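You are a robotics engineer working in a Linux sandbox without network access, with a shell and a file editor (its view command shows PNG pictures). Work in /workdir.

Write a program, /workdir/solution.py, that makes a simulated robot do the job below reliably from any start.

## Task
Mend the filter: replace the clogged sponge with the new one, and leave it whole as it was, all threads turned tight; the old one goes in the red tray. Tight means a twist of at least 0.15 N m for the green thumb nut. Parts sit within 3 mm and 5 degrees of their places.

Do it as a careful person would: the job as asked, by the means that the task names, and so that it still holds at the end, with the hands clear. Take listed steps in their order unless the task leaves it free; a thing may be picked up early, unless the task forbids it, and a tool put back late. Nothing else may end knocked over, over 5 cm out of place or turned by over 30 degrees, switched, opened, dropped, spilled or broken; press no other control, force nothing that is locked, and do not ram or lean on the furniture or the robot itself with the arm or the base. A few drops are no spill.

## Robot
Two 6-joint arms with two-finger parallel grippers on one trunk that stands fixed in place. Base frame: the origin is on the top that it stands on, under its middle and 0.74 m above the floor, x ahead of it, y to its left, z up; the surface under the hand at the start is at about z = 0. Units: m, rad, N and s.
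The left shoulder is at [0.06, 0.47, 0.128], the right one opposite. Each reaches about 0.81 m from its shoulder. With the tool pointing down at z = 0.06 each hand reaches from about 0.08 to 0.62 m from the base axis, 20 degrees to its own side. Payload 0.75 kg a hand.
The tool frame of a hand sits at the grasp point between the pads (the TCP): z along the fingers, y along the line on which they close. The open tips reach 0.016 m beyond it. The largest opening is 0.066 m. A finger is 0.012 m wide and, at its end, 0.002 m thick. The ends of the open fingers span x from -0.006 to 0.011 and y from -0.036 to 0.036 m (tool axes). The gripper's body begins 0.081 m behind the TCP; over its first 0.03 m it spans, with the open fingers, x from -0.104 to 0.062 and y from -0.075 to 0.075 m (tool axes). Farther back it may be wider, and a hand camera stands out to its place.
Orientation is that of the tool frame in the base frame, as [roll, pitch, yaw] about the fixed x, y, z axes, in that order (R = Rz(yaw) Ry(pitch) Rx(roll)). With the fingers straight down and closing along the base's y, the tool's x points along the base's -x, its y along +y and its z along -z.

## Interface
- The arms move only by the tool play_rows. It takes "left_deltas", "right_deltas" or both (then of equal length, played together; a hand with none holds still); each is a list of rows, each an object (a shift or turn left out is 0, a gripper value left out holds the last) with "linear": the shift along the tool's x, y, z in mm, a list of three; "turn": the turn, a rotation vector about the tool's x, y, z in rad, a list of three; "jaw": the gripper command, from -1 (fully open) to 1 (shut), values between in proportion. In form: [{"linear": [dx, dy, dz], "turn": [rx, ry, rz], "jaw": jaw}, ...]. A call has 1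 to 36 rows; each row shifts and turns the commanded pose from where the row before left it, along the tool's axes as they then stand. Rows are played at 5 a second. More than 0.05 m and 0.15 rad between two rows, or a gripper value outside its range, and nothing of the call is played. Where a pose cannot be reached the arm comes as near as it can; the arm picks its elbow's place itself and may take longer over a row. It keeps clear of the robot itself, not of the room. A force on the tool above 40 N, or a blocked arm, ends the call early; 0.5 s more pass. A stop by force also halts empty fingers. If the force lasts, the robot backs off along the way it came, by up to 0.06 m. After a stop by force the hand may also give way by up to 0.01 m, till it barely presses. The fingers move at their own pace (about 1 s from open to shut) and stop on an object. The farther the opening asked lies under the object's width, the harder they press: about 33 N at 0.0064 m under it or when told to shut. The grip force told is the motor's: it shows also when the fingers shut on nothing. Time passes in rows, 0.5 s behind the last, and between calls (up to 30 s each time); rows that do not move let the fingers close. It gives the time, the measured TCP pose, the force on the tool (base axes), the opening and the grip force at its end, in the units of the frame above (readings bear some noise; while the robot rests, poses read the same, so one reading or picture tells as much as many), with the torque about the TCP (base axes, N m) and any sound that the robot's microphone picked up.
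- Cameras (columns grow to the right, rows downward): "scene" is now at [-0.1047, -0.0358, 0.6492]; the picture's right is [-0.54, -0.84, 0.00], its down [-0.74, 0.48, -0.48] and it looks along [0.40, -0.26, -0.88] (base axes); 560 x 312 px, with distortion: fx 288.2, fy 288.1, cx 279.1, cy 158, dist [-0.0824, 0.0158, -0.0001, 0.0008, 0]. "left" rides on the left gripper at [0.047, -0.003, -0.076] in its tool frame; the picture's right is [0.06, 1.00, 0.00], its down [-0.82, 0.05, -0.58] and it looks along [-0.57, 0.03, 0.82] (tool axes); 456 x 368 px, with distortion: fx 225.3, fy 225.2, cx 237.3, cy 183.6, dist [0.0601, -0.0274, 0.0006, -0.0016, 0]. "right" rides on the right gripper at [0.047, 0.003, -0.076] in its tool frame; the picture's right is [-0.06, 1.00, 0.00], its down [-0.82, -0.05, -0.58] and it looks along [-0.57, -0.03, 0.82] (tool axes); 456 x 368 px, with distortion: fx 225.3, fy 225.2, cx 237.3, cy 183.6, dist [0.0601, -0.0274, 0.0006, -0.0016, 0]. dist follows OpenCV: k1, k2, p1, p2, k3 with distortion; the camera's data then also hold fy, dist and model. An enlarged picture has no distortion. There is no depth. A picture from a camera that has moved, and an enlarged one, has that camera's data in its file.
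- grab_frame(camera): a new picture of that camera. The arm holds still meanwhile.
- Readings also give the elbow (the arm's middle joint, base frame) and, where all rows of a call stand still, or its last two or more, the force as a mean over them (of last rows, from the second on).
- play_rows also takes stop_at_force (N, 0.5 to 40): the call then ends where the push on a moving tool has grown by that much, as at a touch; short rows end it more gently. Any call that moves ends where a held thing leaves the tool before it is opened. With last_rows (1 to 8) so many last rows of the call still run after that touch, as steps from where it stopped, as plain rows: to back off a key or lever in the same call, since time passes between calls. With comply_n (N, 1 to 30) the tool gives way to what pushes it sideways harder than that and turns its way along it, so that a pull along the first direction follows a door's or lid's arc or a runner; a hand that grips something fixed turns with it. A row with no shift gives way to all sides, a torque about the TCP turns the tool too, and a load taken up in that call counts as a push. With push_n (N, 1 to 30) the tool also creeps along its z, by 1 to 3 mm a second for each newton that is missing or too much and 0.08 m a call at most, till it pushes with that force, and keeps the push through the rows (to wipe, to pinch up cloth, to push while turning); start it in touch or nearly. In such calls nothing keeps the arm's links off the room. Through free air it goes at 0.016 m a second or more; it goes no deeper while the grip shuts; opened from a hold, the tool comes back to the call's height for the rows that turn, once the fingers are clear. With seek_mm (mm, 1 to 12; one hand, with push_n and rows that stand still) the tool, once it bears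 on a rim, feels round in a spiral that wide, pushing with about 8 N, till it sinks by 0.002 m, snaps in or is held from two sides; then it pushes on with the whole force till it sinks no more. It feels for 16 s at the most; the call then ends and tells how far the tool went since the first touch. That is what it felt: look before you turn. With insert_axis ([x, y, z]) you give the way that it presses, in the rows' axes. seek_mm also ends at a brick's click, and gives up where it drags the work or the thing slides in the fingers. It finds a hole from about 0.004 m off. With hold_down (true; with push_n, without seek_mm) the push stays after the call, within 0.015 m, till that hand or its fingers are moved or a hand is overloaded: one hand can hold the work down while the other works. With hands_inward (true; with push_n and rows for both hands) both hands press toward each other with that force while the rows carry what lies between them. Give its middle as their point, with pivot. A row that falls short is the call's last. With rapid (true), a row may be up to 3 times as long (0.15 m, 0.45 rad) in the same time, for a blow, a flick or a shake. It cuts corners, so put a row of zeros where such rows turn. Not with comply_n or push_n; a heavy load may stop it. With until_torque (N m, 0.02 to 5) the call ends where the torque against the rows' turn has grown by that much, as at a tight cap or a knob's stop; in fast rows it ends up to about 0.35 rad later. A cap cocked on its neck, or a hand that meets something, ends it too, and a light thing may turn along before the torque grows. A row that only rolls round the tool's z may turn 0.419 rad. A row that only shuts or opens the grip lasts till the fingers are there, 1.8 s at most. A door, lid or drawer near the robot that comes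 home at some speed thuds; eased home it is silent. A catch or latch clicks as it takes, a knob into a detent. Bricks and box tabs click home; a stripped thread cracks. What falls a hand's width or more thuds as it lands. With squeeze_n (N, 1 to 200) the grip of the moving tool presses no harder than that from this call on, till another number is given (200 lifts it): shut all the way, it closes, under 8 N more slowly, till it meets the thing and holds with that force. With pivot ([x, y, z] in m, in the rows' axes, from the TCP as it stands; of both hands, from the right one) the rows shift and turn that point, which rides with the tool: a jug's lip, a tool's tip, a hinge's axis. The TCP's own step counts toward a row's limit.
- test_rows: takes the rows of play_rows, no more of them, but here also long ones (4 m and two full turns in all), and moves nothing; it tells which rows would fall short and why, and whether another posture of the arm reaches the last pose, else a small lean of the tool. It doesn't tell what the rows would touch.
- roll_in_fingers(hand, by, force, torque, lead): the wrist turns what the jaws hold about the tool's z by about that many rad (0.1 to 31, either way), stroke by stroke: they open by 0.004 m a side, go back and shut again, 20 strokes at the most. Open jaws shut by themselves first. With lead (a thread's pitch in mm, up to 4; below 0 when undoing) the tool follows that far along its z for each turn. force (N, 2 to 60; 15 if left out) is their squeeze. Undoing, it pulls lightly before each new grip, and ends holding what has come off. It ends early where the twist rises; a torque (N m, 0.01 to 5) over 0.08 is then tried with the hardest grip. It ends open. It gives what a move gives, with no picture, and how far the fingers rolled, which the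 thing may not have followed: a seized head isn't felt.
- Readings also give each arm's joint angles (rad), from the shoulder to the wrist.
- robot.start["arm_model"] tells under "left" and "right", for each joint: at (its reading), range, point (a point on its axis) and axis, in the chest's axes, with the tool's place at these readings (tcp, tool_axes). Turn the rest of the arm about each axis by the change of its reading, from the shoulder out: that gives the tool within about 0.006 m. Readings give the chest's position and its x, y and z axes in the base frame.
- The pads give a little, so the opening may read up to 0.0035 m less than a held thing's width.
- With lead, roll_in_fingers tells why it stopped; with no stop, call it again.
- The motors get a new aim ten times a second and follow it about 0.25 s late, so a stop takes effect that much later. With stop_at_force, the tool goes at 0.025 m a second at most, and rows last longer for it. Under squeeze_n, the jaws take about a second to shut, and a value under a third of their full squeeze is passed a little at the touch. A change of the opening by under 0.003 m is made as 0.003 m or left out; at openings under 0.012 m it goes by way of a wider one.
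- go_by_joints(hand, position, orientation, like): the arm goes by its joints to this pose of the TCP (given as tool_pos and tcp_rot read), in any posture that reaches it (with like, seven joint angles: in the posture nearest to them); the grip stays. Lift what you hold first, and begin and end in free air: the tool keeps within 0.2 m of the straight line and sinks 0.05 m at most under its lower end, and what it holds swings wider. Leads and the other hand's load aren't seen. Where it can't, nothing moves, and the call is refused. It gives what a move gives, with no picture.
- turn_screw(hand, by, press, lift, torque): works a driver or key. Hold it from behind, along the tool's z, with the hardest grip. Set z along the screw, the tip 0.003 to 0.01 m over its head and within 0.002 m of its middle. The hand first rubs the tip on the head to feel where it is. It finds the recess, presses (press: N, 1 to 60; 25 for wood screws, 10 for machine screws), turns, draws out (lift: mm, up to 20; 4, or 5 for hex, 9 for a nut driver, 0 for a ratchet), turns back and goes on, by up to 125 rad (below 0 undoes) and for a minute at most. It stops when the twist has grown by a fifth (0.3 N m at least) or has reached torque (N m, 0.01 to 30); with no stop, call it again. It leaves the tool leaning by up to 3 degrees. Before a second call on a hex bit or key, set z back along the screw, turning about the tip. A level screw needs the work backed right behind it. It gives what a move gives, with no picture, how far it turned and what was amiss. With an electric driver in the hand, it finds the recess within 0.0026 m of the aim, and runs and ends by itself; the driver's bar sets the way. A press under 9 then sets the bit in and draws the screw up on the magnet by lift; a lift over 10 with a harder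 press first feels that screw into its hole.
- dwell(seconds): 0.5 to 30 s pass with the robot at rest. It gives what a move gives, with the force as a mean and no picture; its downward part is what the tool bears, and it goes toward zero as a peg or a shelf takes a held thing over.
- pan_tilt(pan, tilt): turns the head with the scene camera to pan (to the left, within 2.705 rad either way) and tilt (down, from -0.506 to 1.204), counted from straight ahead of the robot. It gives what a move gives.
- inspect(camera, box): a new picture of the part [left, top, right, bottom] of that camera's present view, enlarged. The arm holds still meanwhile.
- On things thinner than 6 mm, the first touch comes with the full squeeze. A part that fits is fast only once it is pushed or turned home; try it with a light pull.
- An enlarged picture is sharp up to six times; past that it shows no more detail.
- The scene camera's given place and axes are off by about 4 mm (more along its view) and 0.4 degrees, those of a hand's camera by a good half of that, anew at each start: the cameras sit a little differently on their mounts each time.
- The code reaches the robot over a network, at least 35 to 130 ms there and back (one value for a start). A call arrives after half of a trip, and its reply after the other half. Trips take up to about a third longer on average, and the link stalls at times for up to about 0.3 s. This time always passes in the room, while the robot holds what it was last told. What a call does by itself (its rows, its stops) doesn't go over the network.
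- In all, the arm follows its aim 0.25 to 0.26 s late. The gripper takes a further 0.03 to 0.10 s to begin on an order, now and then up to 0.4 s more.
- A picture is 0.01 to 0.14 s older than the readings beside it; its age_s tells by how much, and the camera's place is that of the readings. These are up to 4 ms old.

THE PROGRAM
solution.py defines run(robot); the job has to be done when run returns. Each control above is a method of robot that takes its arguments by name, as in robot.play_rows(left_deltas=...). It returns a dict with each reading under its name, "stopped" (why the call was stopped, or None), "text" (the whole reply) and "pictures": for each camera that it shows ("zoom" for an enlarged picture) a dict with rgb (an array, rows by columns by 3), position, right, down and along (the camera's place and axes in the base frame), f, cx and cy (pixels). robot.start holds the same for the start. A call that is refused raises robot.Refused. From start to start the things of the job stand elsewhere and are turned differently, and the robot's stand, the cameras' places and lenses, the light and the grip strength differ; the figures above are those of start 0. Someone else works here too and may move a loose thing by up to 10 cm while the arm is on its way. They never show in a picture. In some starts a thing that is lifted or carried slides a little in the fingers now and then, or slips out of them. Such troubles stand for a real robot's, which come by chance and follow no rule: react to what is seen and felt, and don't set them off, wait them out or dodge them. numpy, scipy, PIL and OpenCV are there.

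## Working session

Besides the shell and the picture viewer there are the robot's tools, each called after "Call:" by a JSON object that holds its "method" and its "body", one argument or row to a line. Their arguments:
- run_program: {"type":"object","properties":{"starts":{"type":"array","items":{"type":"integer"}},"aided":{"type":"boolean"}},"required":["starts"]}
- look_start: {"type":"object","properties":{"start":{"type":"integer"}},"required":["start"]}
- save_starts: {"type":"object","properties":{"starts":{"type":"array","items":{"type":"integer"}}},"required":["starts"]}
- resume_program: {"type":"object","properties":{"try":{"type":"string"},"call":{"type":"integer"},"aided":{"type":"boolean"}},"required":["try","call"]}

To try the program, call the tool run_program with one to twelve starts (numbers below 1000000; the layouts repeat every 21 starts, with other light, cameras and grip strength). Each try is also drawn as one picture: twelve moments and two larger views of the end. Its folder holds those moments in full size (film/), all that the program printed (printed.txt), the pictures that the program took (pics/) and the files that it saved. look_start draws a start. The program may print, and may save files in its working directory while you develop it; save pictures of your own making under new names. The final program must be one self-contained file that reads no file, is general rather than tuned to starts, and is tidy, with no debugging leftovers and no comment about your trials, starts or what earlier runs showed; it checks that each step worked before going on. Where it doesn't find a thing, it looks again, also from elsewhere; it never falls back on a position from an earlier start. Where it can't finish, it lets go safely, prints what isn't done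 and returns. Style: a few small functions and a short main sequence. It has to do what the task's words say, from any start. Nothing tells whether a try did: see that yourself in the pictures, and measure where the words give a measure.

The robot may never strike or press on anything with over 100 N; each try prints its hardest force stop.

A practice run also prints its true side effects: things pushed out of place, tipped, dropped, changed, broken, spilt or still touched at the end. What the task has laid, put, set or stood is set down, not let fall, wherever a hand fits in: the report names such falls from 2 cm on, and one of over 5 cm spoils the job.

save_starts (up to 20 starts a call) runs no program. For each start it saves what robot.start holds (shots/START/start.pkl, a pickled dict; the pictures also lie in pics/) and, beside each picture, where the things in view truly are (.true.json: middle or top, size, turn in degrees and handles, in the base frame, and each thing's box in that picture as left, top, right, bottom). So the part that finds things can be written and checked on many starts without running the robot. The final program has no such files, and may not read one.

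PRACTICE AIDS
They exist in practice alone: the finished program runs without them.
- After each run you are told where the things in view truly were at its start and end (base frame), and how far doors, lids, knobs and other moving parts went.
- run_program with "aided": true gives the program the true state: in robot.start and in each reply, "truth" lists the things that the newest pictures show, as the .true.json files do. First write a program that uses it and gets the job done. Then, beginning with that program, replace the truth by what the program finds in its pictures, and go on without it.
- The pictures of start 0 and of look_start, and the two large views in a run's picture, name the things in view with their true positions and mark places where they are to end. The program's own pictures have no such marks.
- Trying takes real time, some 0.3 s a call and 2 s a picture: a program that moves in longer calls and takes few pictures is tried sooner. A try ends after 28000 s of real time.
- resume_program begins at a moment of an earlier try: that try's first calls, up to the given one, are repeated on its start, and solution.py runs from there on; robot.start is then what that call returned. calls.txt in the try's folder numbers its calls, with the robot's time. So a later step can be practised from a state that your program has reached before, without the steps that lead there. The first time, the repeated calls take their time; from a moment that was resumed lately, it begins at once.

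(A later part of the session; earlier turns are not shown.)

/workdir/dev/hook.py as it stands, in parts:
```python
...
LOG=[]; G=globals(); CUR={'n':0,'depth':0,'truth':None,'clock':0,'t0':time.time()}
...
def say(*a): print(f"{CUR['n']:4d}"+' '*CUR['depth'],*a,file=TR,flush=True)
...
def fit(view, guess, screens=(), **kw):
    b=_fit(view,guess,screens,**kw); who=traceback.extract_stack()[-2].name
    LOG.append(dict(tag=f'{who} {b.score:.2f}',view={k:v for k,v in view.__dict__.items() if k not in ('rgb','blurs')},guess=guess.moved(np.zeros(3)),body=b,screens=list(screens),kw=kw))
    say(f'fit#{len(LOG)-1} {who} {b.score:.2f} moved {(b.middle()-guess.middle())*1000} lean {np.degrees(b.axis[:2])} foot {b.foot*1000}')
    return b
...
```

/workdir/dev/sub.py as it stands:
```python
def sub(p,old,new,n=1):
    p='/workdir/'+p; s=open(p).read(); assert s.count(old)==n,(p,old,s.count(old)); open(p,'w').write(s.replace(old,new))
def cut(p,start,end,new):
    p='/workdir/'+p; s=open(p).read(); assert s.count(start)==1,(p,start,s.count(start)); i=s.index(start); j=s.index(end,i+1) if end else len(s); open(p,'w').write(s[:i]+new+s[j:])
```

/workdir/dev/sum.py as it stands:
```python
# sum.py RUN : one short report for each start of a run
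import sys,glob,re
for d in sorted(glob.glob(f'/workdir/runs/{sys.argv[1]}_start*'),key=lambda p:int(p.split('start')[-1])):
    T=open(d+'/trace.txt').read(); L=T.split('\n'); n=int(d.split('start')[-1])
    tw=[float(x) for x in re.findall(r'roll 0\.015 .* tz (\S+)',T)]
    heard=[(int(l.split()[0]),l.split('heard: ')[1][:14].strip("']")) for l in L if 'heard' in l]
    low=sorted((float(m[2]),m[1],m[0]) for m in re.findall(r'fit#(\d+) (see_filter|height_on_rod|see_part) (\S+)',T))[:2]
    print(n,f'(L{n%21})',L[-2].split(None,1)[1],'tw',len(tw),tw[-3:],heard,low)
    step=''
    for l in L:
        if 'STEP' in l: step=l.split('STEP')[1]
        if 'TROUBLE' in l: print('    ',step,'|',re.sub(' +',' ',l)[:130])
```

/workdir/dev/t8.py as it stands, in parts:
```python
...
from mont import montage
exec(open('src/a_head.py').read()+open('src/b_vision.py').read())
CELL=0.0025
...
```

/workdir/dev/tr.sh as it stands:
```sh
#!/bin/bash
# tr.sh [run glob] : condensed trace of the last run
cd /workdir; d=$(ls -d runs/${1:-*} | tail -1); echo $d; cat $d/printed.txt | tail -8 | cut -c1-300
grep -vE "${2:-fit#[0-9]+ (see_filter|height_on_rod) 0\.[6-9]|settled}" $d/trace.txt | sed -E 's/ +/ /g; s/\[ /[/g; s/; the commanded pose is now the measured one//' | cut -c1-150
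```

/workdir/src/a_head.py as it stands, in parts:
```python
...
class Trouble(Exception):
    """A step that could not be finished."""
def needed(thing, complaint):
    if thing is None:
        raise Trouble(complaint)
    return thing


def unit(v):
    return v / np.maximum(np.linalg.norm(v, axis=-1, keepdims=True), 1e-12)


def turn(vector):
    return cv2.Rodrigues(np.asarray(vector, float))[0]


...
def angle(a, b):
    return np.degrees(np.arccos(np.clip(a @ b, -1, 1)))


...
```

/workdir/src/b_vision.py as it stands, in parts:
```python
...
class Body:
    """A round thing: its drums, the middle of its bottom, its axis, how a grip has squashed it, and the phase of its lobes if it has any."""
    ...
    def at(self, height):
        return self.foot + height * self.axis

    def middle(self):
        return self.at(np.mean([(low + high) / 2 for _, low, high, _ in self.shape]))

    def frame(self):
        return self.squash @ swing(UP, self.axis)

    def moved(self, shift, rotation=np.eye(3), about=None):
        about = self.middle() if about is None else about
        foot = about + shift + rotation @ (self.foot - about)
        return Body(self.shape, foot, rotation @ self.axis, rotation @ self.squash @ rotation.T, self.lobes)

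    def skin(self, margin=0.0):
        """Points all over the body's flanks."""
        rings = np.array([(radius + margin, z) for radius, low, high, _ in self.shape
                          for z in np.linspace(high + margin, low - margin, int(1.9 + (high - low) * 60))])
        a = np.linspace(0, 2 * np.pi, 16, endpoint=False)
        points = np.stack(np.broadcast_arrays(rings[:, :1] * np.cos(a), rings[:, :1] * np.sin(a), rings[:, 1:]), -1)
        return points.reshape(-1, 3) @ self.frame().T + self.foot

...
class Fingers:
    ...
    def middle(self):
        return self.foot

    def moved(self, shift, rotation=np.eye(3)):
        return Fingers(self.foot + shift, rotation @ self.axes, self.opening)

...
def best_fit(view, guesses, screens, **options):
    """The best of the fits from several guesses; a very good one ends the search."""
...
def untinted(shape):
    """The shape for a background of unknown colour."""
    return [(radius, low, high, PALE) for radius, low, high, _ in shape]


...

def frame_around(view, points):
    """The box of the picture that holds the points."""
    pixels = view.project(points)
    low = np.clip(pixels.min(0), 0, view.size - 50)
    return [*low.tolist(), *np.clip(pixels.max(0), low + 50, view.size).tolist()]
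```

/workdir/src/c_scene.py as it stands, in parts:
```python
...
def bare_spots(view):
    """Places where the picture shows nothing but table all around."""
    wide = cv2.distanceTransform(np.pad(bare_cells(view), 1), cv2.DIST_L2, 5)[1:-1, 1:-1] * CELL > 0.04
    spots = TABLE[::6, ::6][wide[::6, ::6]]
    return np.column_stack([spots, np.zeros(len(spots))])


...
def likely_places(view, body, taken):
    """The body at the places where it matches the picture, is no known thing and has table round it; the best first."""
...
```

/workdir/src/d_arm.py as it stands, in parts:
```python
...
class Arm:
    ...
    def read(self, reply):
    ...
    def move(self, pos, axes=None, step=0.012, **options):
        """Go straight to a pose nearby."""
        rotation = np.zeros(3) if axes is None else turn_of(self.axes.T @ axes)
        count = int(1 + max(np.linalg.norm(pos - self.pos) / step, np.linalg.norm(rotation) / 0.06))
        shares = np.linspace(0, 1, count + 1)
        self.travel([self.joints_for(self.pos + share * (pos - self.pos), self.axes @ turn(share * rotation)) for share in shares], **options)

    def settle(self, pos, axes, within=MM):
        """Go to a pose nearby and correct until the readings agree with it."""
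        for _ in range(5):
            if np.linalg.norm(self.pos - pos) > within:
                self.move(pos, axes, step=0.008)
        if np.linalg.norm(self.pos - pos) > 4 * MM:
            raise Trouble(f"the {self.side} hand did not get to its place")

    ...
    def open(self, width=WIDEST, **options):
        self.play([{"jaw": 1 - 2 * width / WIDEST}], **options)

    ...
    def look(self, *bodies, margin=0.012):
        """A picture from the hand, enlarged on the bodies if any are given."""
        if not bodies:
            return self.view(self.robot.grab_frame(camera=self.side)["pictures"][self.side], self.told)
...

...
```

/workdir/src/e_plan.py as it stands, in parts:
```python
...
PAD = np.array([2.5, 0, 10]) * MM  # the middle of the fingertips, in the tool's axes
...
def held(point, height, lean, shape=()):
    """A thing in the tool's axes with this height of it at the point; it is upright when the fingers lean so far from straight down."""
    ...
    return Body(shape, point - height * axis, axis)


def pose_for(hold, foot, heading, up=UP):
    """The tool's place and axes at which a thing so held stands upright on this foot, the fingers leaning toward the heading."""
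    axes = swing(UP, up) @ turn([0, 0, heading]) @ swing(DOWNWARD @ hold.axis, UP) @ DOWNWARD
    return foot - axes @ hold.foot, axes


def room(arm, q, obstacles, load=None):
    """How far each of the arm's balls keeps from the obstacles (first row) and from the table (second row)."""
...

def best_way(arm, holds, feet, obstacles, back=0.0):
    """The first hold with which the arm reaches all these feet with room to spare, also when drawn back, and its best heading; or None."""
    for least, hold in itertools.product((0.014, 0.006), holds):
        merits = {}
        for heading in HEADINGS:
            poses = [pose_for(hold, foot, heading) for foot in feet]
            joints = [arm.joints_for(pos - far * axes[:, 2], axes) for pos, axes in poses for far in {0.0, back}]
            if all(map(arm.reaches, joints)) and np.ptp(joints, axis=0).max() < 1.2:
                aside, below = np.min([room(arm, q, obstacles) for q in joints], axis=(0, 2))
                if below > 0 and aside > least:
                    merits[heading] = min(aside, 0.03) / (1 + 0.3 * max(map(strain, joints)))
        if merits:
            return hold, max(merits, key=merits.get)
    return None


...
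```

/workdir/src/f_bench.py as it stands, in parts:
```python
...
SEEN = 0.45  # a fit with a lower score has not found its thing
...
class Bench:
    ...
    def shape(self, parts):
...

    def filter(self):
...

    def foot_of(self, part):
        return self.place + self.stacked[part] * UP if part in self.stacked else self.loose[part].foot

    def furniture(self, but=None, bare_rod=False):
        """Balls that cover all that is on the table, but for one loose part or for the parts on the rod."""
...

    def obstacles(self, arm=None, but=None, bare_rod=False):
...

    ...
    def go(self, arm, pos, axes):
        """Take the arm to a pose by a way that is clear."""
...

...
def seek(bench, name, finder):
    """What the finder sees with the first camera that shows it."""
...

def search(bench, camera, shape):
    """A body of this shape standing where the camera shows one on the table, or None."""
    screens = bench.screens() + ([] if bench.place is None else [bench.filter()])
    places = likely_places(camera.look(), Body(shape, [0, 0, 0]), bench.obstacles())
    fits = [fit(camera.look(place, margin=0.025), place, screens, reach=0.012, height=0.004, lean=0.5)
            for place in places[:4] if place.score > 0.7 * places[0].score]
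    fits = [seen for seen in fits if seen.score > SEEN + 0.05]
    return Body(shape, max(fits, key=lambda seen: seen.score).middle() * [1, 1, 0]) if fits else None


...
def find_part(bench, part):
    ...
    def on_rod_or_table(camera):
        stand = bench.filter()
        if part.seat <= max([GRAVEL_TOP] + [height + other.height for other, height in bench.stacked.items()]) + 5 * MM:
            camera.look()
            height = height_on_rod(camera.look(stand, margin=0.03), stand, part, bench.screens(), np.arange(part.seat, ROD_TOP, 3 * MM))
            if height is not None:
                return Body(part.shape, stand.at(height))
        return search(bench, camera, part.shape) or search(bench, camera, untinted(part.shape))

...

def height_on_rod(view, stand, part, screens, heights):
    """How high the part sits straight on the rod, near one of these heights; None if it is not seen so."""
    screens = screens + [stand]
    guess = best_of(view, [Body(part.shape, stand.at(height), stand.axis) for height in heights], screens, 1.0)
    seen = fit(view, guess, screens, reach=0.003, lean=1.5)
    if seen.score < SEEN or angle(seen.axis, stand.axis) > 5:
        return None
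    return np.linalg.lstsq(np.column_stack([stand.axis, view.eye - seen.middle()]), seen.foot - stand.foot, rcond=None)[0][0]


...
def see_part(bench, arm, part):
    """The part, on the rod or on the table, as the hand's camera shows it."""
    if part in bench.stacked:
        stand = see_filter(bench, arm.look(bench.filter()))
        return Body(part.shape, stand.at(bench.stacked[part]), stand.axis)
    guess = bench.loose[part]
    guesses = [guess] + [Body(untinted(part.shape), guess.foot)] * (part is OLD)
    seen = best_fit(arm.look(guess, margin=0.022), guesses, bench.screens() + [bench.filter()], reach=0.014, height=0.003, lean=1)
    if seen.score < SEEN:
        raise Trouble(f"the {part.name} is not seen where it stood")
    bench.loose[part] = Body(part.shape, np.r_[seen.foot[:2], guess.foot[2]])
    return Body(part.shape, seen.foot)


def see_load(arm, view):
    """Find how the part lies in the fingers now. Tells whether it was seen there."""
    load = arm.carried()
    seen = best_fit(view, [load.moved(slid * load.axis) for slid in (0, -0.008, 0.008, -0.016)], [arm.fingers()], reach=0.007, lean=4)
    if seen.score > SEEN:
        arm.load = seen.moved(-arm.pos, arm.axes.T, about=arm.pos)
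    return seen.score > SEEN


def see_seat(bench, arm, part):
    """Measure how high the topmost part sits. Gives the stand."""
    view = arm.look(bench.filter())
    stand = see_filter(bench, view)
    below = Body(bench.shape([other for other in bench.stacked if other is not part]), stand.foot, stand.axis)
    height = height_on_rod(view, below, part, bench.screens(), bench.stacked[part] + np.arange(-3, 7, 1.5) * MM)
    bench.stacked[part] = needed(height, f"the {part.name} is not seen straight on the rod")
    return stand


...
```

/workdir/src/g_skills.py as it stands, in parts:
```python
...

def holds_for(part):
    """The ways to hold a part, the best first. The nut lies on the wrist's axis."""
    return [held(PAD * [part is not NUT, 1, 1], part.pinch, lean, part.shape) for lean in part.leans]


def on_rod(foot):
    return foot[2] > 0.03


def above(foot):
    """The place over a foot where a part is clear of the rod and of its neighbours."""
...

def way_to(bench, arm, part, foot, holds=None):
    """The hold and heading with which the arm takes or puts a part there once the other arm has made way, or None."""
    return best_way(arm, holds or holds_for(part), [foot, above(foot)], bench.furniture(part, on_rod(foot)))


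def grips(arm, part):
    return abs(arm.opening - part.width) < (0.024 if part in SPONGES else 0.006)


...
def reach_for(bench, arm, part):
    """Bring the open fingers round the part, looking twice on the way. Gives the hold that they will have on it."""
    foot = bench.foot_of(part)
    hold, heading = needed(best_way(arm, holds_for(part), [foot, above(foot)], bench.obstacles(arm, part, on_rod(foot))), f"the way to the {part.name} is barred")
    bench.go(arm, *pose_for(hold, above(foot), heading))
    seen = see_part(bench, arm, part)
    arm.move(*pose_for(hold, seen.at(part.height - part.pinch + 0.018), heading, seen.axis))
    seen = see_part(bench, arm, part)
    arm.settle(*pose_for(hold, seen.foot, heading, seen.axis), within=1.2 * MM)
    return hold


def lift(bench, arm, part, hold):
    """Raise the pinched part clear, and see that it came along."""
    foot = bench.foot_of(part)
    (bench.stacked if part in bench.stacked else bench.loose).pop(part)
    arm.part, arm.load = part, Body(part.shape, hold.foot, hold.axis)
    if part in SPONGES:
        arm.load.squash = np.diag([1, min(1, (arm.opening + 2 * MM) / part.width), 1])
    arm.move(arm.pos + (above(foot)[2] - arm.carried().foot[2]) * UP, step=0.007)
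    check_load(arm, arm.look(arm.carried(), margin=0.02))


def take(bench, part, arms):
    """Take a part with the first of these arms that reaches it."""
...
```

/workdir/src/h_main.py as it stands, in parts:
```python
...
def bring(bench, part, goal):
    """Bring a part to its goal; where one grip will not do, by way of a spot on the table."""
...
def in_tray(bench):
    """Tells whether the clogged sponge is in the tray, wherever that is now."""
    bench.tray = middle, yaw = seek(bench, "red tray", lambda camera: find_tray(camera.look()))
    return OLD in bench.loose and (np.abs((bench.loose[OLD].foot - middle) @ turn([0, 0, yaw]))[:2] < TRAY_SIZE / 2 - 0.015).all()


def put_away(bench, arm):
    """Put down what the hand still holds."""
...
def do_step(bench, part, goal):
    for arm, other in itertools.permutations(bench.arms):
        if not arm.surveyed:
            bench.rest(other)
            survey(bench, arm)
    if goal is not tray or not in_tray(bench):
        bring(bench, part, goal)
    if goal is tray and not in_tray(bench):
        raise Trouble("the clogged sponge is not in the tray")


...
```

```bash
cd /workdir; cat > /tmp/e.py <<'EOF'
exec(open('/workdir/dev/sub.py').read())
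b='src/b_vision.py'; c='src/c_scene.py'; e='src/e_plan.py'; f='src/f_bench.py'; g='src/g_skills.py'; h='src/h_main.py'; d='src/d_arm.py'
# pipe straightness
sub(f,'def height_on_rod(view, stand, part, screens, heights):','def height_on_rod(view, stand, part, screens, heights, degrees):')
sub(f,'angle(seen.axis, stand.axis) > 5:','angle(seen.axis, stand.axis) > degrees:')
sub(f,'np.arange(part.seat, ROD_TOP, 3 * MM))','np.arange(part.seat, ROD_TOP, 3 * MM), 10)')
sub(f,'np.arange(-3, 7, 1.5) * MM)','np.arange(-3, 7, 1.5) * MM, 2 if part is PIPE else 5)')
# lying parts
sub(b,'''    def frame(self):''','''    def lies(self):
        return self.axis[2] < 0.5

    def frame(self):''')
sub(b,'''def frame_around(''','''def toppled(body):
    """The standing body laid on its side where it stands, in all directions."""
    drop = (body.shape[0][0] - body.middle()[2]) * UP
    return [body.moved(drop, turn([0, 0, heading]) @ turn([0, np.pi / 2, 0])) for heading in np.radians(np.arange(0, 360, 20))]


def frame_around(''')
sub(e,'''the fingers leaning toward the heading."""
''','''the fingers leaning toward the heading.

    A thing that lies is taken from above, whatever the heading.
    """
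    heading = heading if up[2] > 0.5 else np.arctan2(up[1], up[0])
''')
sub(e,'def best_way(arm, holds, feet, obstacles, back=0.0):','def best_way(arm, holds, feet, obstacles, back=0.0, up=UP):')
sub(e,'poses = [pose_for(hold, foot, heading) for foot in feet]','poses = [pose_for(hold, foot, heading, up) for foot in feet]')
sub(f,'''    def foot_of(self, part):
        return self.place + self.stacked[part] * UP if part in self.stacked else self.loose[part].foot
''','''    def body(self, part):
        return Body(part.shape, self.place + self.stacked[part] * UP) if part in self.stacked else self.loose[part]
''')
cut(f,'def search(','def height_on_rod(','''def search(bench, camera, shape, may_lie=False):
    """A body of this shape where the camera shows one on the table, or None."""
    screens, fits = bench.screens() + ([] if bench.place is None else [bench.filter()]), []
    places = likely_places(camera.look(), Body(shape, [0, 0, 0]), bench.obstacles())
    for place in (place for place in places[:4] if place.score > 0.7 * places[0].score):
        view = camera.look(place, margin=0.035)
        fits.append(fit(view, place, screens, reach=0.015, height=0.004, lean=0.5))
        if may_lie and fits[-1].score < 0.75:
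            fits += [fit(view, guess, screens, reach=0.025, height=0.004, lean=5) for guess in toppled(place)]
    seen = max(fits, key=lambda seen: seen.score, default=None)
    if seen is None or seen.score < SEEN + 0.05:
        return None
    if not seen.lies():
        return Body(shape, seen.middle() * [1, 1, 0])
    return Body(shape, np.r_[seen.foot[:2], shape[0][0]], unit(seen.axis * [1, 1, 0]))


def find_filter(bench):
    bench.place = None
    bench.place = seek(bench, "filter", lambda camera: search(bench, camera, bench.shape(bench.stacked))).foot
    bench.spots = bare_spots(bench.head.whole)


def find_part(bench, part):
    """Find a part anew, be it on the rod or on the table."""
    def on_rod_or_table(camera):
        stand = bench.filter()
        if abs(part.seat - max([GRAVEL_TOP] + [other.seat + other.height for other in bench.stacked])) < 5 * MM:
            camera.look()
            height = height_on_rod(camera.look(stand, margin=0.03), stand, part, bench.screens(), np.arange(part.seat, ROD_TOP, 3 * MM), 10)
            if height is not None:
                return Body(part.shape, stand.at(height if height > part.seat + 4 * MM or part is NUT else part.seat))
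        return search(bench, camera, part.shape, may_lie=True) or search(bench, camera, untinted(part.shape), may_lie=True)

    body = seek(bench, part.name, on_rod_or_table)
    if on_rod(body.foot):
        bench.stacked[part] = body.foot[2]
    else:
        bench.loose[part] = Body(part.shape, body.foot, body.axis)


def on_rod(foot):
    return foot[2] > 0.035


''')
sub(g,'''def on_rod(foot):
    return foot[2] > 0.03


''','')
cut(f,"    guess = bench.loose[part]\n","def see_load(",'''    guess = bench.loose[part]
    guesses = [guess] + [Body(untinted(part.shape), guess.foot, guess.axis)] * (part is OLD)
    view, screens = arm.look(guess, margin=0.022), bench.screens() + [bench.filter()]
    seen = best_fit(view, guesses, screens, reach=0.014, height=0.003, lean=5 if guess.lies() else 1)
    if seen.score < SEEN + 0.08:
        raise Trouble(f"the {part.name} is not seen where it was")
    axis = seen.axis if guess.lies() else UP
    bench.loose[part] = Body(part.shape, np.r_[seen.foot[:2], guess.foot[2]], axis)
    return Body(part.shape, seen.foot, axis)


''')
sub(g,'''def holds_for(part):
    """The ways to hold a part, the best first. The nut lies on the wrist's axis."""
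    return [held(PAD * [part is not NUT, 1, 1], part.pinch, lean, part.shape) for lean in part.leans]
''','''def holds_for(part, up=UP):
    """The ways to hold a part whose axis points so, the best first. The nut lies on the wrist's axis."""
    return [held(PAD * [part is not NUT, 1, 1], part.pinch, lean, part.shape) for lean in (part.leans if up[2] > 0.5 else (56, 63))]
''')
cut(g,'def way_to(','def grips(','''def way_to(bench, arm, part, foot, holds=None, up=UP):
    """The hold and heading with which the arm takes or puts a part there once the other arm has made way, or None."""
    return best_way(arm, holds or holds_for(part, up), [foot, above(foot)], bench.furniture(part, on_rod(foot)), up=up)


''')
cut(g,"    foot = bench.foot_of(part)\n    hold, heading = needed(best_way","def lift(",'''    body = bench.body(part)
    foot, up = body.foot, body.axis
    way = best_way(arm, holds_for(part, up), [foot, above(foot)], bench.obstacles(arm, part, on_rod(foot)), up=up)
    hold, heading = needed(way, f"the way to the {part.name} is barred")
    bench.go(arm, *pose_for(hold, above(foot), heading, up))
    seen = see_part(bench, arm, part)
    clear = seen.skin()[:, 2].max() - seen.at(part.pinch)[2] + 0.018
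    arm.move(*pose_for(hold, seen.foot + clear * UP, heading, seen.axis))
    seen = see_part(bench, arm, part)
    arm.settle(*pose_for(hold, seen.foot, heading, seen.axis), within=1.2 * MM)
    return hold


''')
sub(g,"    foot = bench.foot_of(part)\n    (bench.stacked","    foot = bench.body(part).foot\n    (bench.stacked")
sub(g,'''    foot = bench.foot_of(part)
    arm = needed(next((arm for arm in arms if way_to(bench, arm, part, foot)), None)''','''    foot, up = bench.body(part).foot, bench.body(part).axis
    arm = needed(next((arm for arm in arms if way_to(bench, arm, part, foot, up=up)), None)''')
sub(h,'''    if goal is not tray or not in_tray(bench):
        bring(bench, part, goal)
''','''    if goal is tray and in_tray(bench):
        return
    if bench.body(part).lies():
        put_away(bench, take(bench, part, bench.arms))
    bring(bench, part, goal)
''')
sub(h,"(np.abs((bench.loose[OLD].foot - middle)","(np.abs((bench.loose[OLD].middle() - middle)")
EOF
python3 /tmp/e.py; grep -n "foot_of" src/* dev/hook.py; dev/mk.sh
cat > dev/x5.py <<'EOF'
# at step 6, test the search for each loose part, then go on
_persist5=persist
def persist(bench,part,goal):
    if part is NEW:
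        for p in list(bench.loose):
            keep=bench.loose.pop(p); n=len(LOG)
            try:
                find_part(bench,p); b=bench.loose.pop(p,None); bench.stacked.pop(p,None)
                say('FOUND',p.name,b and (b.foot-keep.foot)*1000,b and b.lies(),sorted([(round(float(e['body'].score),2),e['tag'][0]+('L' if e['body'].lies() else '')) for e in LOG[n:]])[::-1][:4])
            except Trouble: say('FOUND nothing',p.name)
            bench.loose[p]=keep; del LOG[n:]
    _persist5(bench,part,goal)
EOF
dev/mk.sh dev/x5.py
```

```text
1534 solution.py
1546 solution.py
```

Call:
{"method": "run_program", "body": {
  "starts": [4,12,13,15,16,17,18,19],
  "aided": true
}}

```text
start 4: the program ran to its end; ended at 958 s after 635 calls; force stops 0; side effects: none; picture: runs/034_start4/film.png
truly, at the start (base frame, m): filter stand middle [0.131, -0.053, 0.086], turned -6.0 degrees; green gravel basket middle [0.131, -0.053, 0.033], turned -6.0 degrees; new sponge middle [0.187, -0.129, 0.018], turned -57.0 degrees; white ring basket middle [0.131, -0.053, 0.094], turned -6.0 degrees; orange carbon basket middle [0.131, -0.053, 0.12], turned -6.0 degrees; filter cover middle [0.131, -0.053, 0.138], turned -6.0 degrees; green thumb nut middle [0.131, -0.053, 0.15], turned -6.0 degrees; outlet pipe middle [0.131, -0.053, 0.186], turned -6.0 degrees; clogged sponge middle [0.131, -0.053, 0.063], turned -6.0 degrees; tower scrap top [0.198, 0.239, 0.004], turned -107.0 degrees; leaflet middle [0.45, -0.353, 0.133], turned -88.0 degrees; red tray middle [0.198, 0.239, 0.015], turned -107.0 degrees
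truly, at the end (base frame, m): filter stand middle [0.133, -0.057, 0.086], turned -3.0 degrees; green gravel basket middle [0.133, -0.057, 0.033], turned -3.0 degrees; new sponge middle [0.133, -0.056, 0.063], turned -5.0 degrees; white ring basket middle [0.133, -0.057, 0.094], turned 2.0 degrees; orange carbon basket middle [0.133, -0.057, 0.12], turned -1.0 degrees; filter cover middle [0.133, -0.056, 0.138], turned -2.0 degrees; green thumb nut middle [0.133, -0.057, 0.15], turned 137.0 degrees; outlet pipe middle [0.133, -0.057, 0.186], turned 13.0 degrees; clogged sponge middle [0.191, 0.241, 0.022], turned 137.0 degrees; tower scrap top [0.198, 0.239, 0.004], turned -107.0 degrees; leaflet middle [0.45, -0.353, 0.133], turned -88.0 degrees; red tray middle [0.198, 0.239, 0.015], turned -107.0 degrees

start 12: the program ran to its end; ended at 968 s after 623 calls; force stops 0; side effects: none; picture: runs/034_start12/film.png
truly, at the start (base frame, m): filter stand middle [0.071, -0.149, 0.086], turned -5.0 degrees; green gravel basket middle [0.071, -0.149, 0.033], turned -5.0 degrees; new sponge middle [0.161, -0.214, 0.018], turned -55.0 degrees; white ring basket middle [0.071, -0.149, 0.094], turned -5.0 degrees; orange carbon basket middle [0.071, -0.149, 0.12], turned -5.0 degrees; filter cover middle [0.071, -0.149, 0.138], turned -5.0 degrees; green thumb nut middle [0.071, -0.149, 0.15], turned -5.0 degrees; outlet pipe middle [0.071, -0.149, 0.186], turned -5.0 degrees; clogged sponge middle [0.071, -0.149, 0.063], turned -5.0 degrees; tower scrap top [0.179, 0.089, 0.004], turned -129.0 degrees; leaflet middle [0.408, -0.363, 0.133], turned -99.0 degrees
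truly, at the end (base frame, m): filter stand middle [0.074, -0.166, 0.086], turned -27.0 degrees; green gravel basket middle [0.074, -0.166, 0.033], turned -27.0 degrees; new sponge middle [0.074, -0.166, 0.063], turned 11.0 degrees; white ring basket middle [0.074, -0.166, 0.094], turned -35.0 degrees; orange carbon basket middle [0.073, -0.166, 0.12], turned -30.0 degrees; filter cover middle [0.074, -0.166, 0.138], turned -27.0 degrees; green thumb nut middle [0.074, -0.166, 0.15], turned -136.0 degrees; outlet pipe middle [0.074, -0.166, 0.186], turned 25.0 degrees; clogged sponge middle [0.188, 0.088, 0.022], turned -83.0 degrees; tower scrap top [0.179, 0.089, 0.004], turned -129.0 degrees; leaflet middle [0.408, -0.363, 0.133], turned -99.0 degrees

start 13: the program ran to its end; ended at 1008 s after 650 calls; force stops 0; side effects: none; picture: runs/034_start13/film.png
truly, at the start (base frame, m): filter stand middle [0.179, -0.068, 0.086], turned -146.0 degrees; green gravel basket middle [0.179, -0.068, 0.033], turned -146.0 degrees; new sponge middle [0.035, -0.293, 0.018], turned -110.0 degrees; white ring basket middle [0.179, -0.068, 0.094], turned -146.0 degrees; orange carbon basket middle [0.179, -0.068, 0.12], turned -146.0 degrees; filter cover middle [0.179, -0.068, 0.138], turned -146.0 degrees; green thumb nut middle [0.179, -0.068, 0.15], turned -146.0 degrees; outlet pipe middle [0.179, -0.068, 0.186], turned -146.0 degrees; clogged sponge middle [0.179, -0.068, 0.063], turned -146.0 degrees; tower scrap top [0.173, 0.128, 0.004], turned -91.0 degrees; leaflet middle [0.479, -0.373, 0.133], turned -75.0 degrees
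truly, at the end (base frame, m): filter stand middle [0.184, -0.07, 0.086], turned -138.0 degrees; green gravel basket middle [0.184, -0.07, 0.033], turned -139.0 degrees; new sponge middle [0.184, -0.069, 0.063], turned -149.0 degrees; white ring basket middle [0.185, -0.07, 0.094], turned -141.0 degrees; orange carbon basket middle [0.185, -0.07, 0.12], turned -140.0 degrees; filter cover middle [0.184, -0.07, 0.138], turned -143.0 degrees; green thumb nut middle [0.184, -0.07, 0.15], turned 102.0 degrees; outlet pipe middle [0.184, -0.07, 0.186], turned -133.0 degrees; clogged sponge middle [0.174, 0.118, 0.022], turned -169.0 degrees; tower scrap top [0.173, 0.128, 0.004], turned -91.0 degrees; leaflet middle [0.479, -0.373, 0.133], turned -75.0 degrees
Mishap: the right arm was stopped in row 9 (right hand): the held thing left the tool; the commanded pose is now the measured one.

start 15: the program ran to its end; ended at 1055 s after 692 calls; force stops 1, the hardest at 43 N; side effects: none; picture: runs/034_start15/film.png
truly, at the start (base frame, m): filter stand middle [0.119, 0.091, 0.086], turned -92.0 degrees; green gravel basket middle [0.119, 0.091, 0.033], turned -92.0 degrees; new sponge middle [0.175, -0.221, 0.018], turned -84.0 degrees; white ring basket middle [0.119, 0.091, 0.094], turned -92.0 degrees; orange carbon basket middle [0.119, 0.091, 0.12], turned -92.0 degrees; filter cover middle [0.119, 0.091, 0.138], turned -92.0 degrees; green thumb nut middle [0.119, 0.091, 0.15], turned -92.0 degrees; outlet pipe middle [0.119, 0.091, 0.186], turned -92.0 degrees; clogged sponge middle [0.119, 0.091, 0.063], turned -92.0 degrees; tower scrap top [0.11, 0.289, 0.004], turned -86.0 degrees; leaflet middle [0.44, -0.303, 0.133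], turned -86.0 degrees; red tray middle [0.11, 0.289, 0.015], turned -86.0 degrees
truly, at the end (base frame, m): filter stand middle [0.117, 0.102, 0.086], turned -100.0 degrees; green gravel basket middle [0.118, 0.102, 0.033], turned -100.0 degrees; new sponge middle [0.117, 0.103, 0.063], turned 169.0 degrees; white ring basket middle [0.117, 0.101, 0.094], turned -99.0 degrees; orange carbon basket middle [0.117, 0.101, 0.12], turned -179.0 degrees; filter cover middle [0.118, 0.102, 0.138], turned 162.0 degrees; green thumb nut middle [0.117, 0.102, 0.15], turned 159.0 degrees; outlet pipe middle [0.117, 0.102, 0.186], turned -103.0 degrees; clogged sponge middle [0.113, 0.282, 0.022], turned -76.0 degrees; tower scrap top [0.11, 0.289, 0.004], turned -86.0 degrees; leaflet middle [0.44, -0.303, 0.133], turned -86.0 degrees; red tray middle [0.11, 0.289, 0.015], turned -86.0 degrees
Mishap: the left arm was stopped in row 1 (left hand): the force on the tool passed its limit at 43 N (the readings are from after the stop); the commanded pose is now the measured one.

start 16: the program ran to its end; ended at 992 s after 664 calls; force stops 0; side effects: none; picture: runs/034_start16/film.png
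truly, at the start (base frame, m): filter stand middle [0.131, -0.184, 0.086], turned -157.0 degrees; green gravel basket middle [0.131, -0.184, 0.033], turned -157.0 degrees; new sponge middle [0.013, -0.157, 0.018], turned -115.0 degrees; white ring basket middle [0.131, -0.184, 0.094], turned -157.0 degrees; orange carbon basket middle [0.131, -0.184, 0.12], turned -157.0 degrees; filter cover middle [0.131, -0.184, 0.138], turned -157.0 degrees; green thumb nut middle [0.131, -0.184, 0.15], turned -157.0 degrees; outlet pipe middle [0.131, -0.184, 0.186], turned -157.0 degrees; clogged sponge middle [0.131, -0.184, 0.063], turned -157.0 degrees; tower scrap top [0.238, 0.223, 0.004], turned -97.0 degrees; leaflet middle [0.438, -0.381, 0.133], turned -92.0 degrees; red tray middle [0.238, 0.223, 0.015], turned -97.0 degrees
truly, at the end (base frame, m): filter stand middle [0.13, -0.189, 0.086], turned -152.0 degrees; green gravel basket middle [0.13, -0.189, 0.033], turned -151.0 degrees; new sponge middle [0.129, -0.188, 0.063], turned 44.0 degrees; white ring basket middle [0.13, -0.189, 0.094], turned -156.0 degrees; orange carbon basket middle [0.13, -0.188, 0.12], turned -155.0 degrees; filter cover middle [0.131, -0.188, 0.138], turned -154.0 degrees; green thumb nut middle [0.13, -0.189, 0.15], turned 105.0 degrees; outlet pipe middle [0.13, -0.189, 0.186], turned 147.0 degrees; clogged sponge middle [0.239, 0.227, 0.022], turned 96.0 degrees; tower scrap top [0.238, 0.223, 0.004], turned -97.0 degrees; leaflet middle [0.438, -0.381, 0.133], turned -92.0 degrees; red tray middle [0.238, 0.223, 0.015], turned -97.0 degrees
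Mishap: the new sponge is not seen where it was.

start 17: the program ran to its end; ended at 988 s after 625 calls; force stops 0; side effects: none; picture: runs/034_start17/film.png
truly, at the start (base frame, m): filter stand middle [0.223, -0.07, 0.086], turned -134.0 degrees; green gravel basket middle [0.223, -0.07, 0.033], turned -134.0 degrees; new sponge middle [0.199, -0.252, 0.018], turned -90.0 degrees; white ring basket middle [0.223, -0.07, 0.094], turned -134.0 degrees; orange carbon basket middle [0.223, -0.07, 0.12], turned -134.0 degrees; filter cover middle [0.223, -0.07, 0.138], turned -134.0 degrees; green thumb nut middle [0.223, -0.07, 0.15], turned -134.0 degrees; outlet pipe middle [0.223, -0.07, 0.186], turned -134.0 degrees; clogged sponge middle [0.223, -0.07, 0.063], turned -134.0 degrees; tower scrap top [0.143, 0.235, 0.004], turned -94.0 degrees; leaflet middle [0.442, -0.356, 0.133], turned -83.0 degrees; red tray middle [0.143, 0.235, 0.015], turned -94.0 degrees
truly, at the end (base frame, m): filter stand middle [0.217, -0.096, 0.086], turned -168.0 degrees; green gravel basket middle [0.217, -0.097, 0.033], turned -168.0 degrees; new sponge middle [0.217, -0.096, 0.063], turned -143.0 degrees; white ring basket middle [0.217, -0.096, 0.094], turned -179.0 degrees; orange carbon basket middle [0.217, -0.097, 0.12], turned 43.0 degrees; filter cover middle [0.217, -0.097, 0.138], turned 85.0 degrees; green thumb nut middle [0.217, -0.096, 0.15], turned 72.0 degrees; outlet pipe middle [0.217, -0.096, 0.186], turned -128.0 degrees; clogged sponge middle [0.154, 0.242, 0.022], turned 57.0 degrees; tower scrap top [0.143, 0.235, 0.004], turned -94.0 degrees; leaflet middle [0.442, -0.356, 0.133], turned -83.0 degrees

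start 18: the program ran to its end; ended at 1141 s after 722 calls; force stops 0; side effects: none; picture: runs/034_start18/film.png
truly, at the start (base frame, m): filter stand middle [0.191, -0.17, 0.086], turned -97.0 degrees; green gravel basket middle [0.191, -0.17, 0.033], turned -97.0 degrees; new sponge middle [0.14, -0.328, 0.018], turned -71.0 degrees; white ring basket middle [0.191, -0.17, 0.094], turned -97.0 degrees; orange carbon basket middle [0.191, -0.17, 0.12], turned -97.0 degrees; filter cover middle [0.191, -0.17, 0.138], turned -97.0 degrees; green thumb nut middle [0.191, -0.17, 0.15], turned -97.0 degrees; outlet pipe middle [0.191, -0.17, 0.186], turned -97.0 degrees; clogged sponge middle [0.191, -0.17, 0.063], turned -97.0 degrees; tower scrap top [0.194, 0.1, 0.004], turned -117.0 degrees; leaflet middle [0.444, -0.419, 0.133], turned -105.0 degrees
truly, at the end (base frame, m): filter stand middle [0.178, -0.177, 0.086], turned -104.0 degrees; green gravel basket middle [0.178, -0.177, 0.033], turned -104.0 degrees; new sponge middle [0.177, -0.176, 0.063], turned -110.0 degrees; white ring basket middle [0.177, -0.177, 0.094], turned -110.0 degrees; orange carbon basket middle [0.177, -0.176, 0.12], turned -109.0 degrees; filter cover middle [0.178, -0.176, 0.138], turned -115.0 degrees; green thumb nut middle [0.178, -0.177, 0.15], turned 124.0 degrees; outlet pipe middle [0.178, -0.177, 0.186], turned -75.0 degrees; clogged sponge middle [0.197, 0.1, 0.022], turned -136.0 degrees; tower scrap top [0.194, 0.1, 0.004], turned -117.0 degrees; leaflet middle [0.444, -0.419, 0.133], turned -105.0 degrees
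Mishap: the right arm was stopped in row 1 (right hand): the force on the tool changed by as much as was asked; the commanded pose now lies on the row's line, as far along as the tool got.
Mishap: the new sponge is not seen where it was.
Mishap: the filter is not seen where it stood.

start 19: the program ran to its end; ended at 980 s after 641 calls; force stops 0; side effects: none; picture: runs/034_start19/film.png
truly, at the start (base frame, m): filter stand middle [0.133, -0.083, 0.086], turned -83.0 degrees; green gravel basket middle [0.133, -0.083, 0.033], turned -83.0 degrees; new sponge middle [0.134, -0.329, 0.018], turned -73.0 degrees; white ring basket middle [0.133, -0.083, 0.094], turned -83.0 degrees; orange carbon basket middle [0.133, -0.083, 0.12], turned -83.0 degrees; filter cover middle [0.133, -0.083, 0.138], turned -83.0 degrees; green thumb nut middle [0.133, -0.083, 0.15], turned -83.0 degrees; outlet pipe middle [0.133, -0.083, 0.186], turned -83.0 degrees; clogged sponge middle [0.133, -0.083, 0.063], turned -83.0 degrees; tower scrap top [0.041, 0.182, 0.004], turned -121.0 degrees; leaflet middle [0.41, -0.421, 0.133], turned -89.0 degrees
truly, at the end (base frame, m): filter stand middle [0.132, -0.089, 0.086], turned -92.0 degrees; green gravel basket middle [0.132, -0.089, 0.033], turned -91.0 degrees; new sponge middle [0.133, -0.09, 0.063], turned 169.0 degrees; white ring basket middle [0.132, -0.09, 0.094], turned -90.0 degrees; orange carbon basket middle [0.132, -0.09, 0.12], turned 95.0 degrees; filter cover middle [0.132, -0.09, 0.138], turned 108.0 degrees; green thumb nut middle [0.132, -0.089, 0.15], turned 157.0 degrees; outlet pipe middle [0.132, -0.089, 0.187], turned -80.0 degrees; clogged sponge middle [0.046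, 0.18, 0.022], turned -155.0 degrees; tower scrap top [0.041, 0.182, 0.004], turned -121.0 degrees; leaflet middle [0.41, -0.421, 0.133], turned -89.0 degrees
```

```bash
cd /workdir; python3 dev/sum.py 034; for d in runs/034_start*; do echo -n "${d#*start}: "; grep FOUND $d/trace.txt | python3 -c "
import sys,re
for l in sys.stdin:
    m=re.search(r'FOUND (\w+).*?\[([^]]*)\] (\w+) \[\((\S+), .(\w+).\)',l)
    if not m: print(l.strip()[:90],end=' | '); continue
    d=sum(float(x)**2 for x in m[2].split())**.5; print(m[1][:3],f'{d:.0f}mm',m[4],m[5][1:],end=' | ')
print()"; done; for s in 4 12 13 15 16 17 18 19; do sed -n '/STEP 11/,$p' runs/034_start$s/trace.txt | grep -A1 "seat " | tail -2 | sed -E 's/ +/ /g; s/TRUTH filsta[^o]*//' | tr '\n' ' '; done
```

```text
4 (L4) END t=958/1310 tw 14 [0.29, 0.33, 0.34] [(80, 'pop'), (624, 'snap')] [(0.31, 'height_on_rod', '152'), (0.38, 'height_on_rod', '152')]
12 (L12) END t=968/1238 tw 15 [0.32, 0.28, 0.34] [(64, 'pop'), (612, 'snap')] [(0.29, 'height_on_rod', '129'), (0.47, 'height_on_rod', '129')]
13 (L13) END t=1008/1427 tw 15 [0.3, 0.31, 0.35] [(61, 'pop'), (640, 'snap')] [(0.1, 'height_on_rod', '166'), (0.29, 'height_on_rod', '166')]
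      4 white basket aside |  284 !!TROUBLE lift the right arm was stopped in row 9 (right hand): the held thing left the tool; the commanded pose is now the m
15 (L15) END t=1055/1433 tw 20 [0.29, 0.31, 0.33] [(64, 'pop'), (681, 'snap')] [(0.19, 'height_on_rod', '144'), (0.23, 'height_on_rod', '144')]
      11 outlet pipe rod |  639 !!TROUBLE pull the left arm was stopped in row 1 (left hand): the force on the tool passed its limit at 43 N (the readings ar
16 (L16) END t=992/1279 tw 23 [0.32, 0.28, 0.34] [(67, 'pop'), (648, 'snap')] [(0.22, 'height_on_rod', '152'), (0.3, 'height_on_rod', '152')]
      6 new sponge rod |  341 !!TROUBLE see_part the new sponge is not seen where it was
17 (L17) END t=988/1291 tw 5 [0.28, 0.35, 0.38] [(60, 'pop'), (614, 'snap')] [(0.23, 'height_on_rod', '169'), (0.29, 'height_on_rod', '169')]
18 (L18) END t=1141/1434 tw 24 [0.3, 0.34, 0.31] [(65, 'pop'), (711, 'snap')] [(0.0, 'see_filter', '175'), (0.18, 'height_on_rod', '151')]
      6 new sponge rod |  362 !!TROUBLE lower the right arm was stopped in row 1 (right hand): the force on the tool changed by as much as was asked; the c
      6 new sponge rod |  377 !!TROUBLE see_part the new sponge is not seen where it was
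      6 new sponge rod |  401 !!TROUBLE slip_on the filter is not seen where it stood
19 (L19) END t=980/1356 tw 14 [0.31, 0.26, 0.31] [(74, 'pop')] [(0.27, 'height_on_rod', '154'), (0.3, 'height_on_rod', '154')]
12: 309 FOUND new sponge None None [(0.47, 'h')] | out 1mm 0.85  | thu 4mm 0.88  | cov 2mm 0.87  | ora 4mm 0.97  | whi 3mm 0.93  | clo 9mm 0.93  | 
13: new 0mm 0.96  | out 8mm 0.91  | thu 8mm 0.83  | cov 9mm 0.89  | ora 9mm 0.91  | whi 10mm 0.99  | clo 11mm 0.89  | 
15: new 0mm 0.94  | out 9mm 0.88  | thu 10mm 0.85  | cov 12mm 0.89  | ora 9mm 0.98  | whi 11mm 0.93  | clo 11mm 0.51  | 
16: new 0mm 0.93  | out 4mm 0.87  | thu 5mm 0.84  | cov 3mm 0.84  | ora 5mm 0.9  | whi 7mm 0.96  | clo 9mm 0.91  | 
17: new 0mm 0.93  | out 5mm 0.92  | thu 5mm 0.94  | cov 7mm 0.87  | ora 6mm 0.98  | whi 6mm 0.93  | clo 11mm 0.92  | 
18: new 0mm 0.89  | out 8mm 0.88  | thu 4mm 0.88  | cov 6mm 0.84  | ora 3mm 0.93  | whi 7mm 0.83  | clo 8mm 0.88  | 
19: new 0mm 0.89  | out 2mm 0.86  | thu 4mm 0.89  | cov 3mm 0.85  | ora 4mm 0.95  | whi 34mm 0.7 L | clo 7mm 0.53  | 
4: new 0mm 0.97  | out 2mm 0.83  | thu 6mm 0.92  | cov 5mm 0.86  | ora 6mm 0.95  | whi 4mm 0.91  | clo 9mm 0.89  | 
 629 seat 160.9  629 outpip[133, -57, 186]y13t0  617 seat 161.0  617 outpip[74, -166, 186]y25t0  644 seat 160.9  644 outpip[184, -70, 186]y-133t0  686 seat 161.0  686 outpip[117, 102, 186]y-103t0  658 seat 161.0  658 outpip[130, -189, 186]y147t0  619 seat 160.7  619 outpip[217, -96, 186]y-128t0  716 seat 161.0  716 outpip[178, -177, 186]y-75t0  635 seat 161.2  635 outpip[132, -89, 187]y-80t0 
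```

```bash
cd /workdir; dev/tr.sh 034_start18 "FOUND|find_part|height_on_rod|search|see_filter 0\.[6-9]" | sed -n '/STEP 6/,/STEP 7/p' | sed -n '/slip_on/,$p' | head -44;  dev/tr.sh 034_start15 | grep -B16 -A2 "TROUBLE" | head -24
```

```text
 348 slip_on right [184.2 -170.1 46. ] 5.41 t=571/700
 351 fit#154 best_fit 0.78 moved [-0.5 2. -0.4] lean [0.3 -0.3] foot [184.1 -170.5 206.2]
 351 load [18.9 -1.2 28.1] [-39.9 0.4] 0.0508 0.9
 351 TRUTH filsta[187, -170, 86]y-87t0 newspo[184, -167, 224]y69t1
 354 settled [-0.1 -0. -0. ]
 355 fit#157 best_fit 0.78 moved [0.1 -0.1 -0.3] lean [0. -0.2] foot [184.2 -170.5 190.1]
 355 load [19.1 -1.2 28.4] [-39.9 0.5] 0.0508 1.0
 355 TRUTH filsta[187, -170, 86]y-87t0 newspo[184, -167, 208]y69t1
 360 settled [-0.2 0.4 -0.5]
 361 >> [177. -162.9 93.3] [-0.8, -2.1, -0.4] 0.0513 0.0 27 ['row 26: the force on the tool changed by as much as was asked']
 362 >> [177. -163. 90.5] [-0.6, -3.4, -0.3] 0.0513 0.1 1 ['row 1: the force on the tool changed by as much as was asked']
 362 !!TROUBLE lower the right arm was stopped in row 1 (right hand): the force on the tool changed by as much as was asked; the commanded pose now li
 362 regroup new sponge t=605/727
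 368 set_down right [125. -280. 0.] 2.79 t=616/739
 371 fit#161 best_fit 0.28 moved [-1.6 1.5 4.6] lean [0.3 0.7] foot [122.1 -279.2 68.7]
 371 fit#162 best_fit 0.30 moved [-5.2 3.6 0.4] lean [-1.5 -0.3] foot [119.5 -276.8 56.5]
 371 fit#163 best_fit 0.30 moved [-1.7 1.5 -3.3] lean [0.5 0.4] foot [122. -279. 68.7]
 371 fit#164 best_fit 0.25 moved [-2.6 2.2 3.1] lean [-0.1 2.1] foot [121.5 -279.2 51.2]
 371 load [19.1 -1.2 28.4] [-39.9 0.5] 0.0513 0.0
 371 TRUTH filsta[187, -170, 86]y-87t0 newspo[188, -170, 64]y50t0
 374 lowered [-1.3 0.1 -0.3] pos [129.3 -282.9 33.3] F [2.2 -0.6 3.4] tz 0.06
 377 fit#165 best_fit 0.03 moved [-5.1 17.2 2.7] lean [0.1 -0.2] foot [119.8 -262.7 2.7]
 377 !!TROUBLE see_part the new sponge is not seen where it was
 377 regroup new sponge t=636/749
 387 take new sponge t=653/760
 389 TRUTH filsta[187, -170, 86]y-87t0 newspo[188, -170, 64]y50t0
 391 TRUTH filsta[187, -170, 86]y-87t0 newspo[188, -170, 64]y50t0
 392 settled [-0.7 -0.7 -0.4]
 393 >> [180.4 -164.9 76.9] [0.5, -2.1, -1.4] 0.0491 4.4 1 ['row 1: the held thing left the tool']
 396 >> [180.4 -164.9 77.1] [0.1, -0.1, 0.5] 0.0502 0.9 1 ['row 1: the held thing left the tool']
 397 pinch 0.0502 0.9 pos [183.6 -167.7 80.2] F [0.8 -0.4 -0.3] tz 0.0
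 397 lift right new sponge t=674/776
 399 fit#172 best_fit 0.43 moved [-2.1 2.2 -4.5] lean [-2.2 -2.9] foot [184.3 -173. 205. ]
 399 fit#173 best_fit 0.83 moved [-1.7 2.3 -3.9] lean [-3.5 -1.1] foot [185.2 -173.7 197.7]
 399 load [30. 1.3 34.6] [-39.3 -3.6] 0.0502 1.2
 399 TRUTH filsta[186, -170, 86]y-87t0 newspo[184, -173, 215]y43t4
 399 slip_on right [185.1 -171.2 46. ] 5.41 t=680/782
 401 fit#174 best_fit 0.88 moved [-0.2 -0.1 -0. ] lean [-0.2 -0.1] foot [185.4 -172.4 207.8]
 401 load [30. 1.2 34.7] [-39.1 -3.6] 0.0502 0.6
 401 TRUTH filsta[186, -170, 86]y-87t0 newspo[185, -171, 226]y51t1
 401 fit#175 see_filter 0.00 moved [0. 0. 0.] lean [0. 0.] foot [185.1 -171.2 0. ]
 401 !!TROUBLE slip_on the filter is not seen where it stood
 401 regroup new sponge t=681/784
 406 set_down right [110. -280. 0.] 5.41 t=688/793
 623 TRUTH filsta[118, 102, 86]y-100t0 outpip[117, 103, 216]y-115t0
 630 lowered [1.5 -0.6 -2.2] pos [119.4 103.8 200.6] F [2.1 -5. 2.4] tz -0.02
 631 pull left -7.6 pos [118.9 105.6 197.5] F [3. -8. 5.7] tz -0.04
 632 pull left -4.3 pos [118.9 105.8 197.4] F [1.4 -4.7 7.5] tz 0.0
 632 bear 10 pos [118.9 105.8 197.4] F [1.4 -4.7 7.5] tz 0.0
 633 pull left -8.0 pos [118.6 107.2 195.7] F [1.1 -8. 16.4] tz -0.03
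 633 bear 16 pos [118.6 107.2 195.7] F [1.1 -8. 16.4] tz -0.03
 634 pull left -5.6 pos [118.7 107.4 195.6] F [1.2 -7.6 22.8] tz 0.01
 634 bear 22 pos [118.7 107.4 195.6] F [1.2 -7.6 22.8] tz 0.01
 635 pull left -4.2 pos [118.6 107.3 195.4] F [1. -5. 29.5] tz -0.05
 635 bear 27 pos [118.6 107.3 195.4] F [1. -5. 29.5] tz -0.05
 635 bear 31 pos [118.6 107.3 195.4] F [1. -5. 29.5] tz -0.05
 636 pull left -4.5 pos [118.6 107.4 195.2] F [1.6 -2.4 29.9] tz -0.13
 637 pull left -4.1 pos [118.5 107.4 194.7] F [2. -1.5 29.1] tz -0.09
 638 pull left -4.9 pos [118.3 107.9 191.4] F [0.6 -1.4 30. ] tz -0.01
 639 >> [112.5 104. 194.1] [0.3, 0.1, 5.3] 0.0157 32.7 1 ['row 1: the force on the tool passed its limit at 43 N (the readings are from after the stop
 639 !!TROUBLE pull the left arm was stopped in row 1 (left hand): the force on the tool passed its limit at 43 N (the readings are from after the sto
 639 regroup outlet pipe t=979/1342
 645 fit#261 search 0.59 moved [0.7 -1.6 -2.7] lean [-0.1 0.1] foot [123.4 95.6 -2.7]
```

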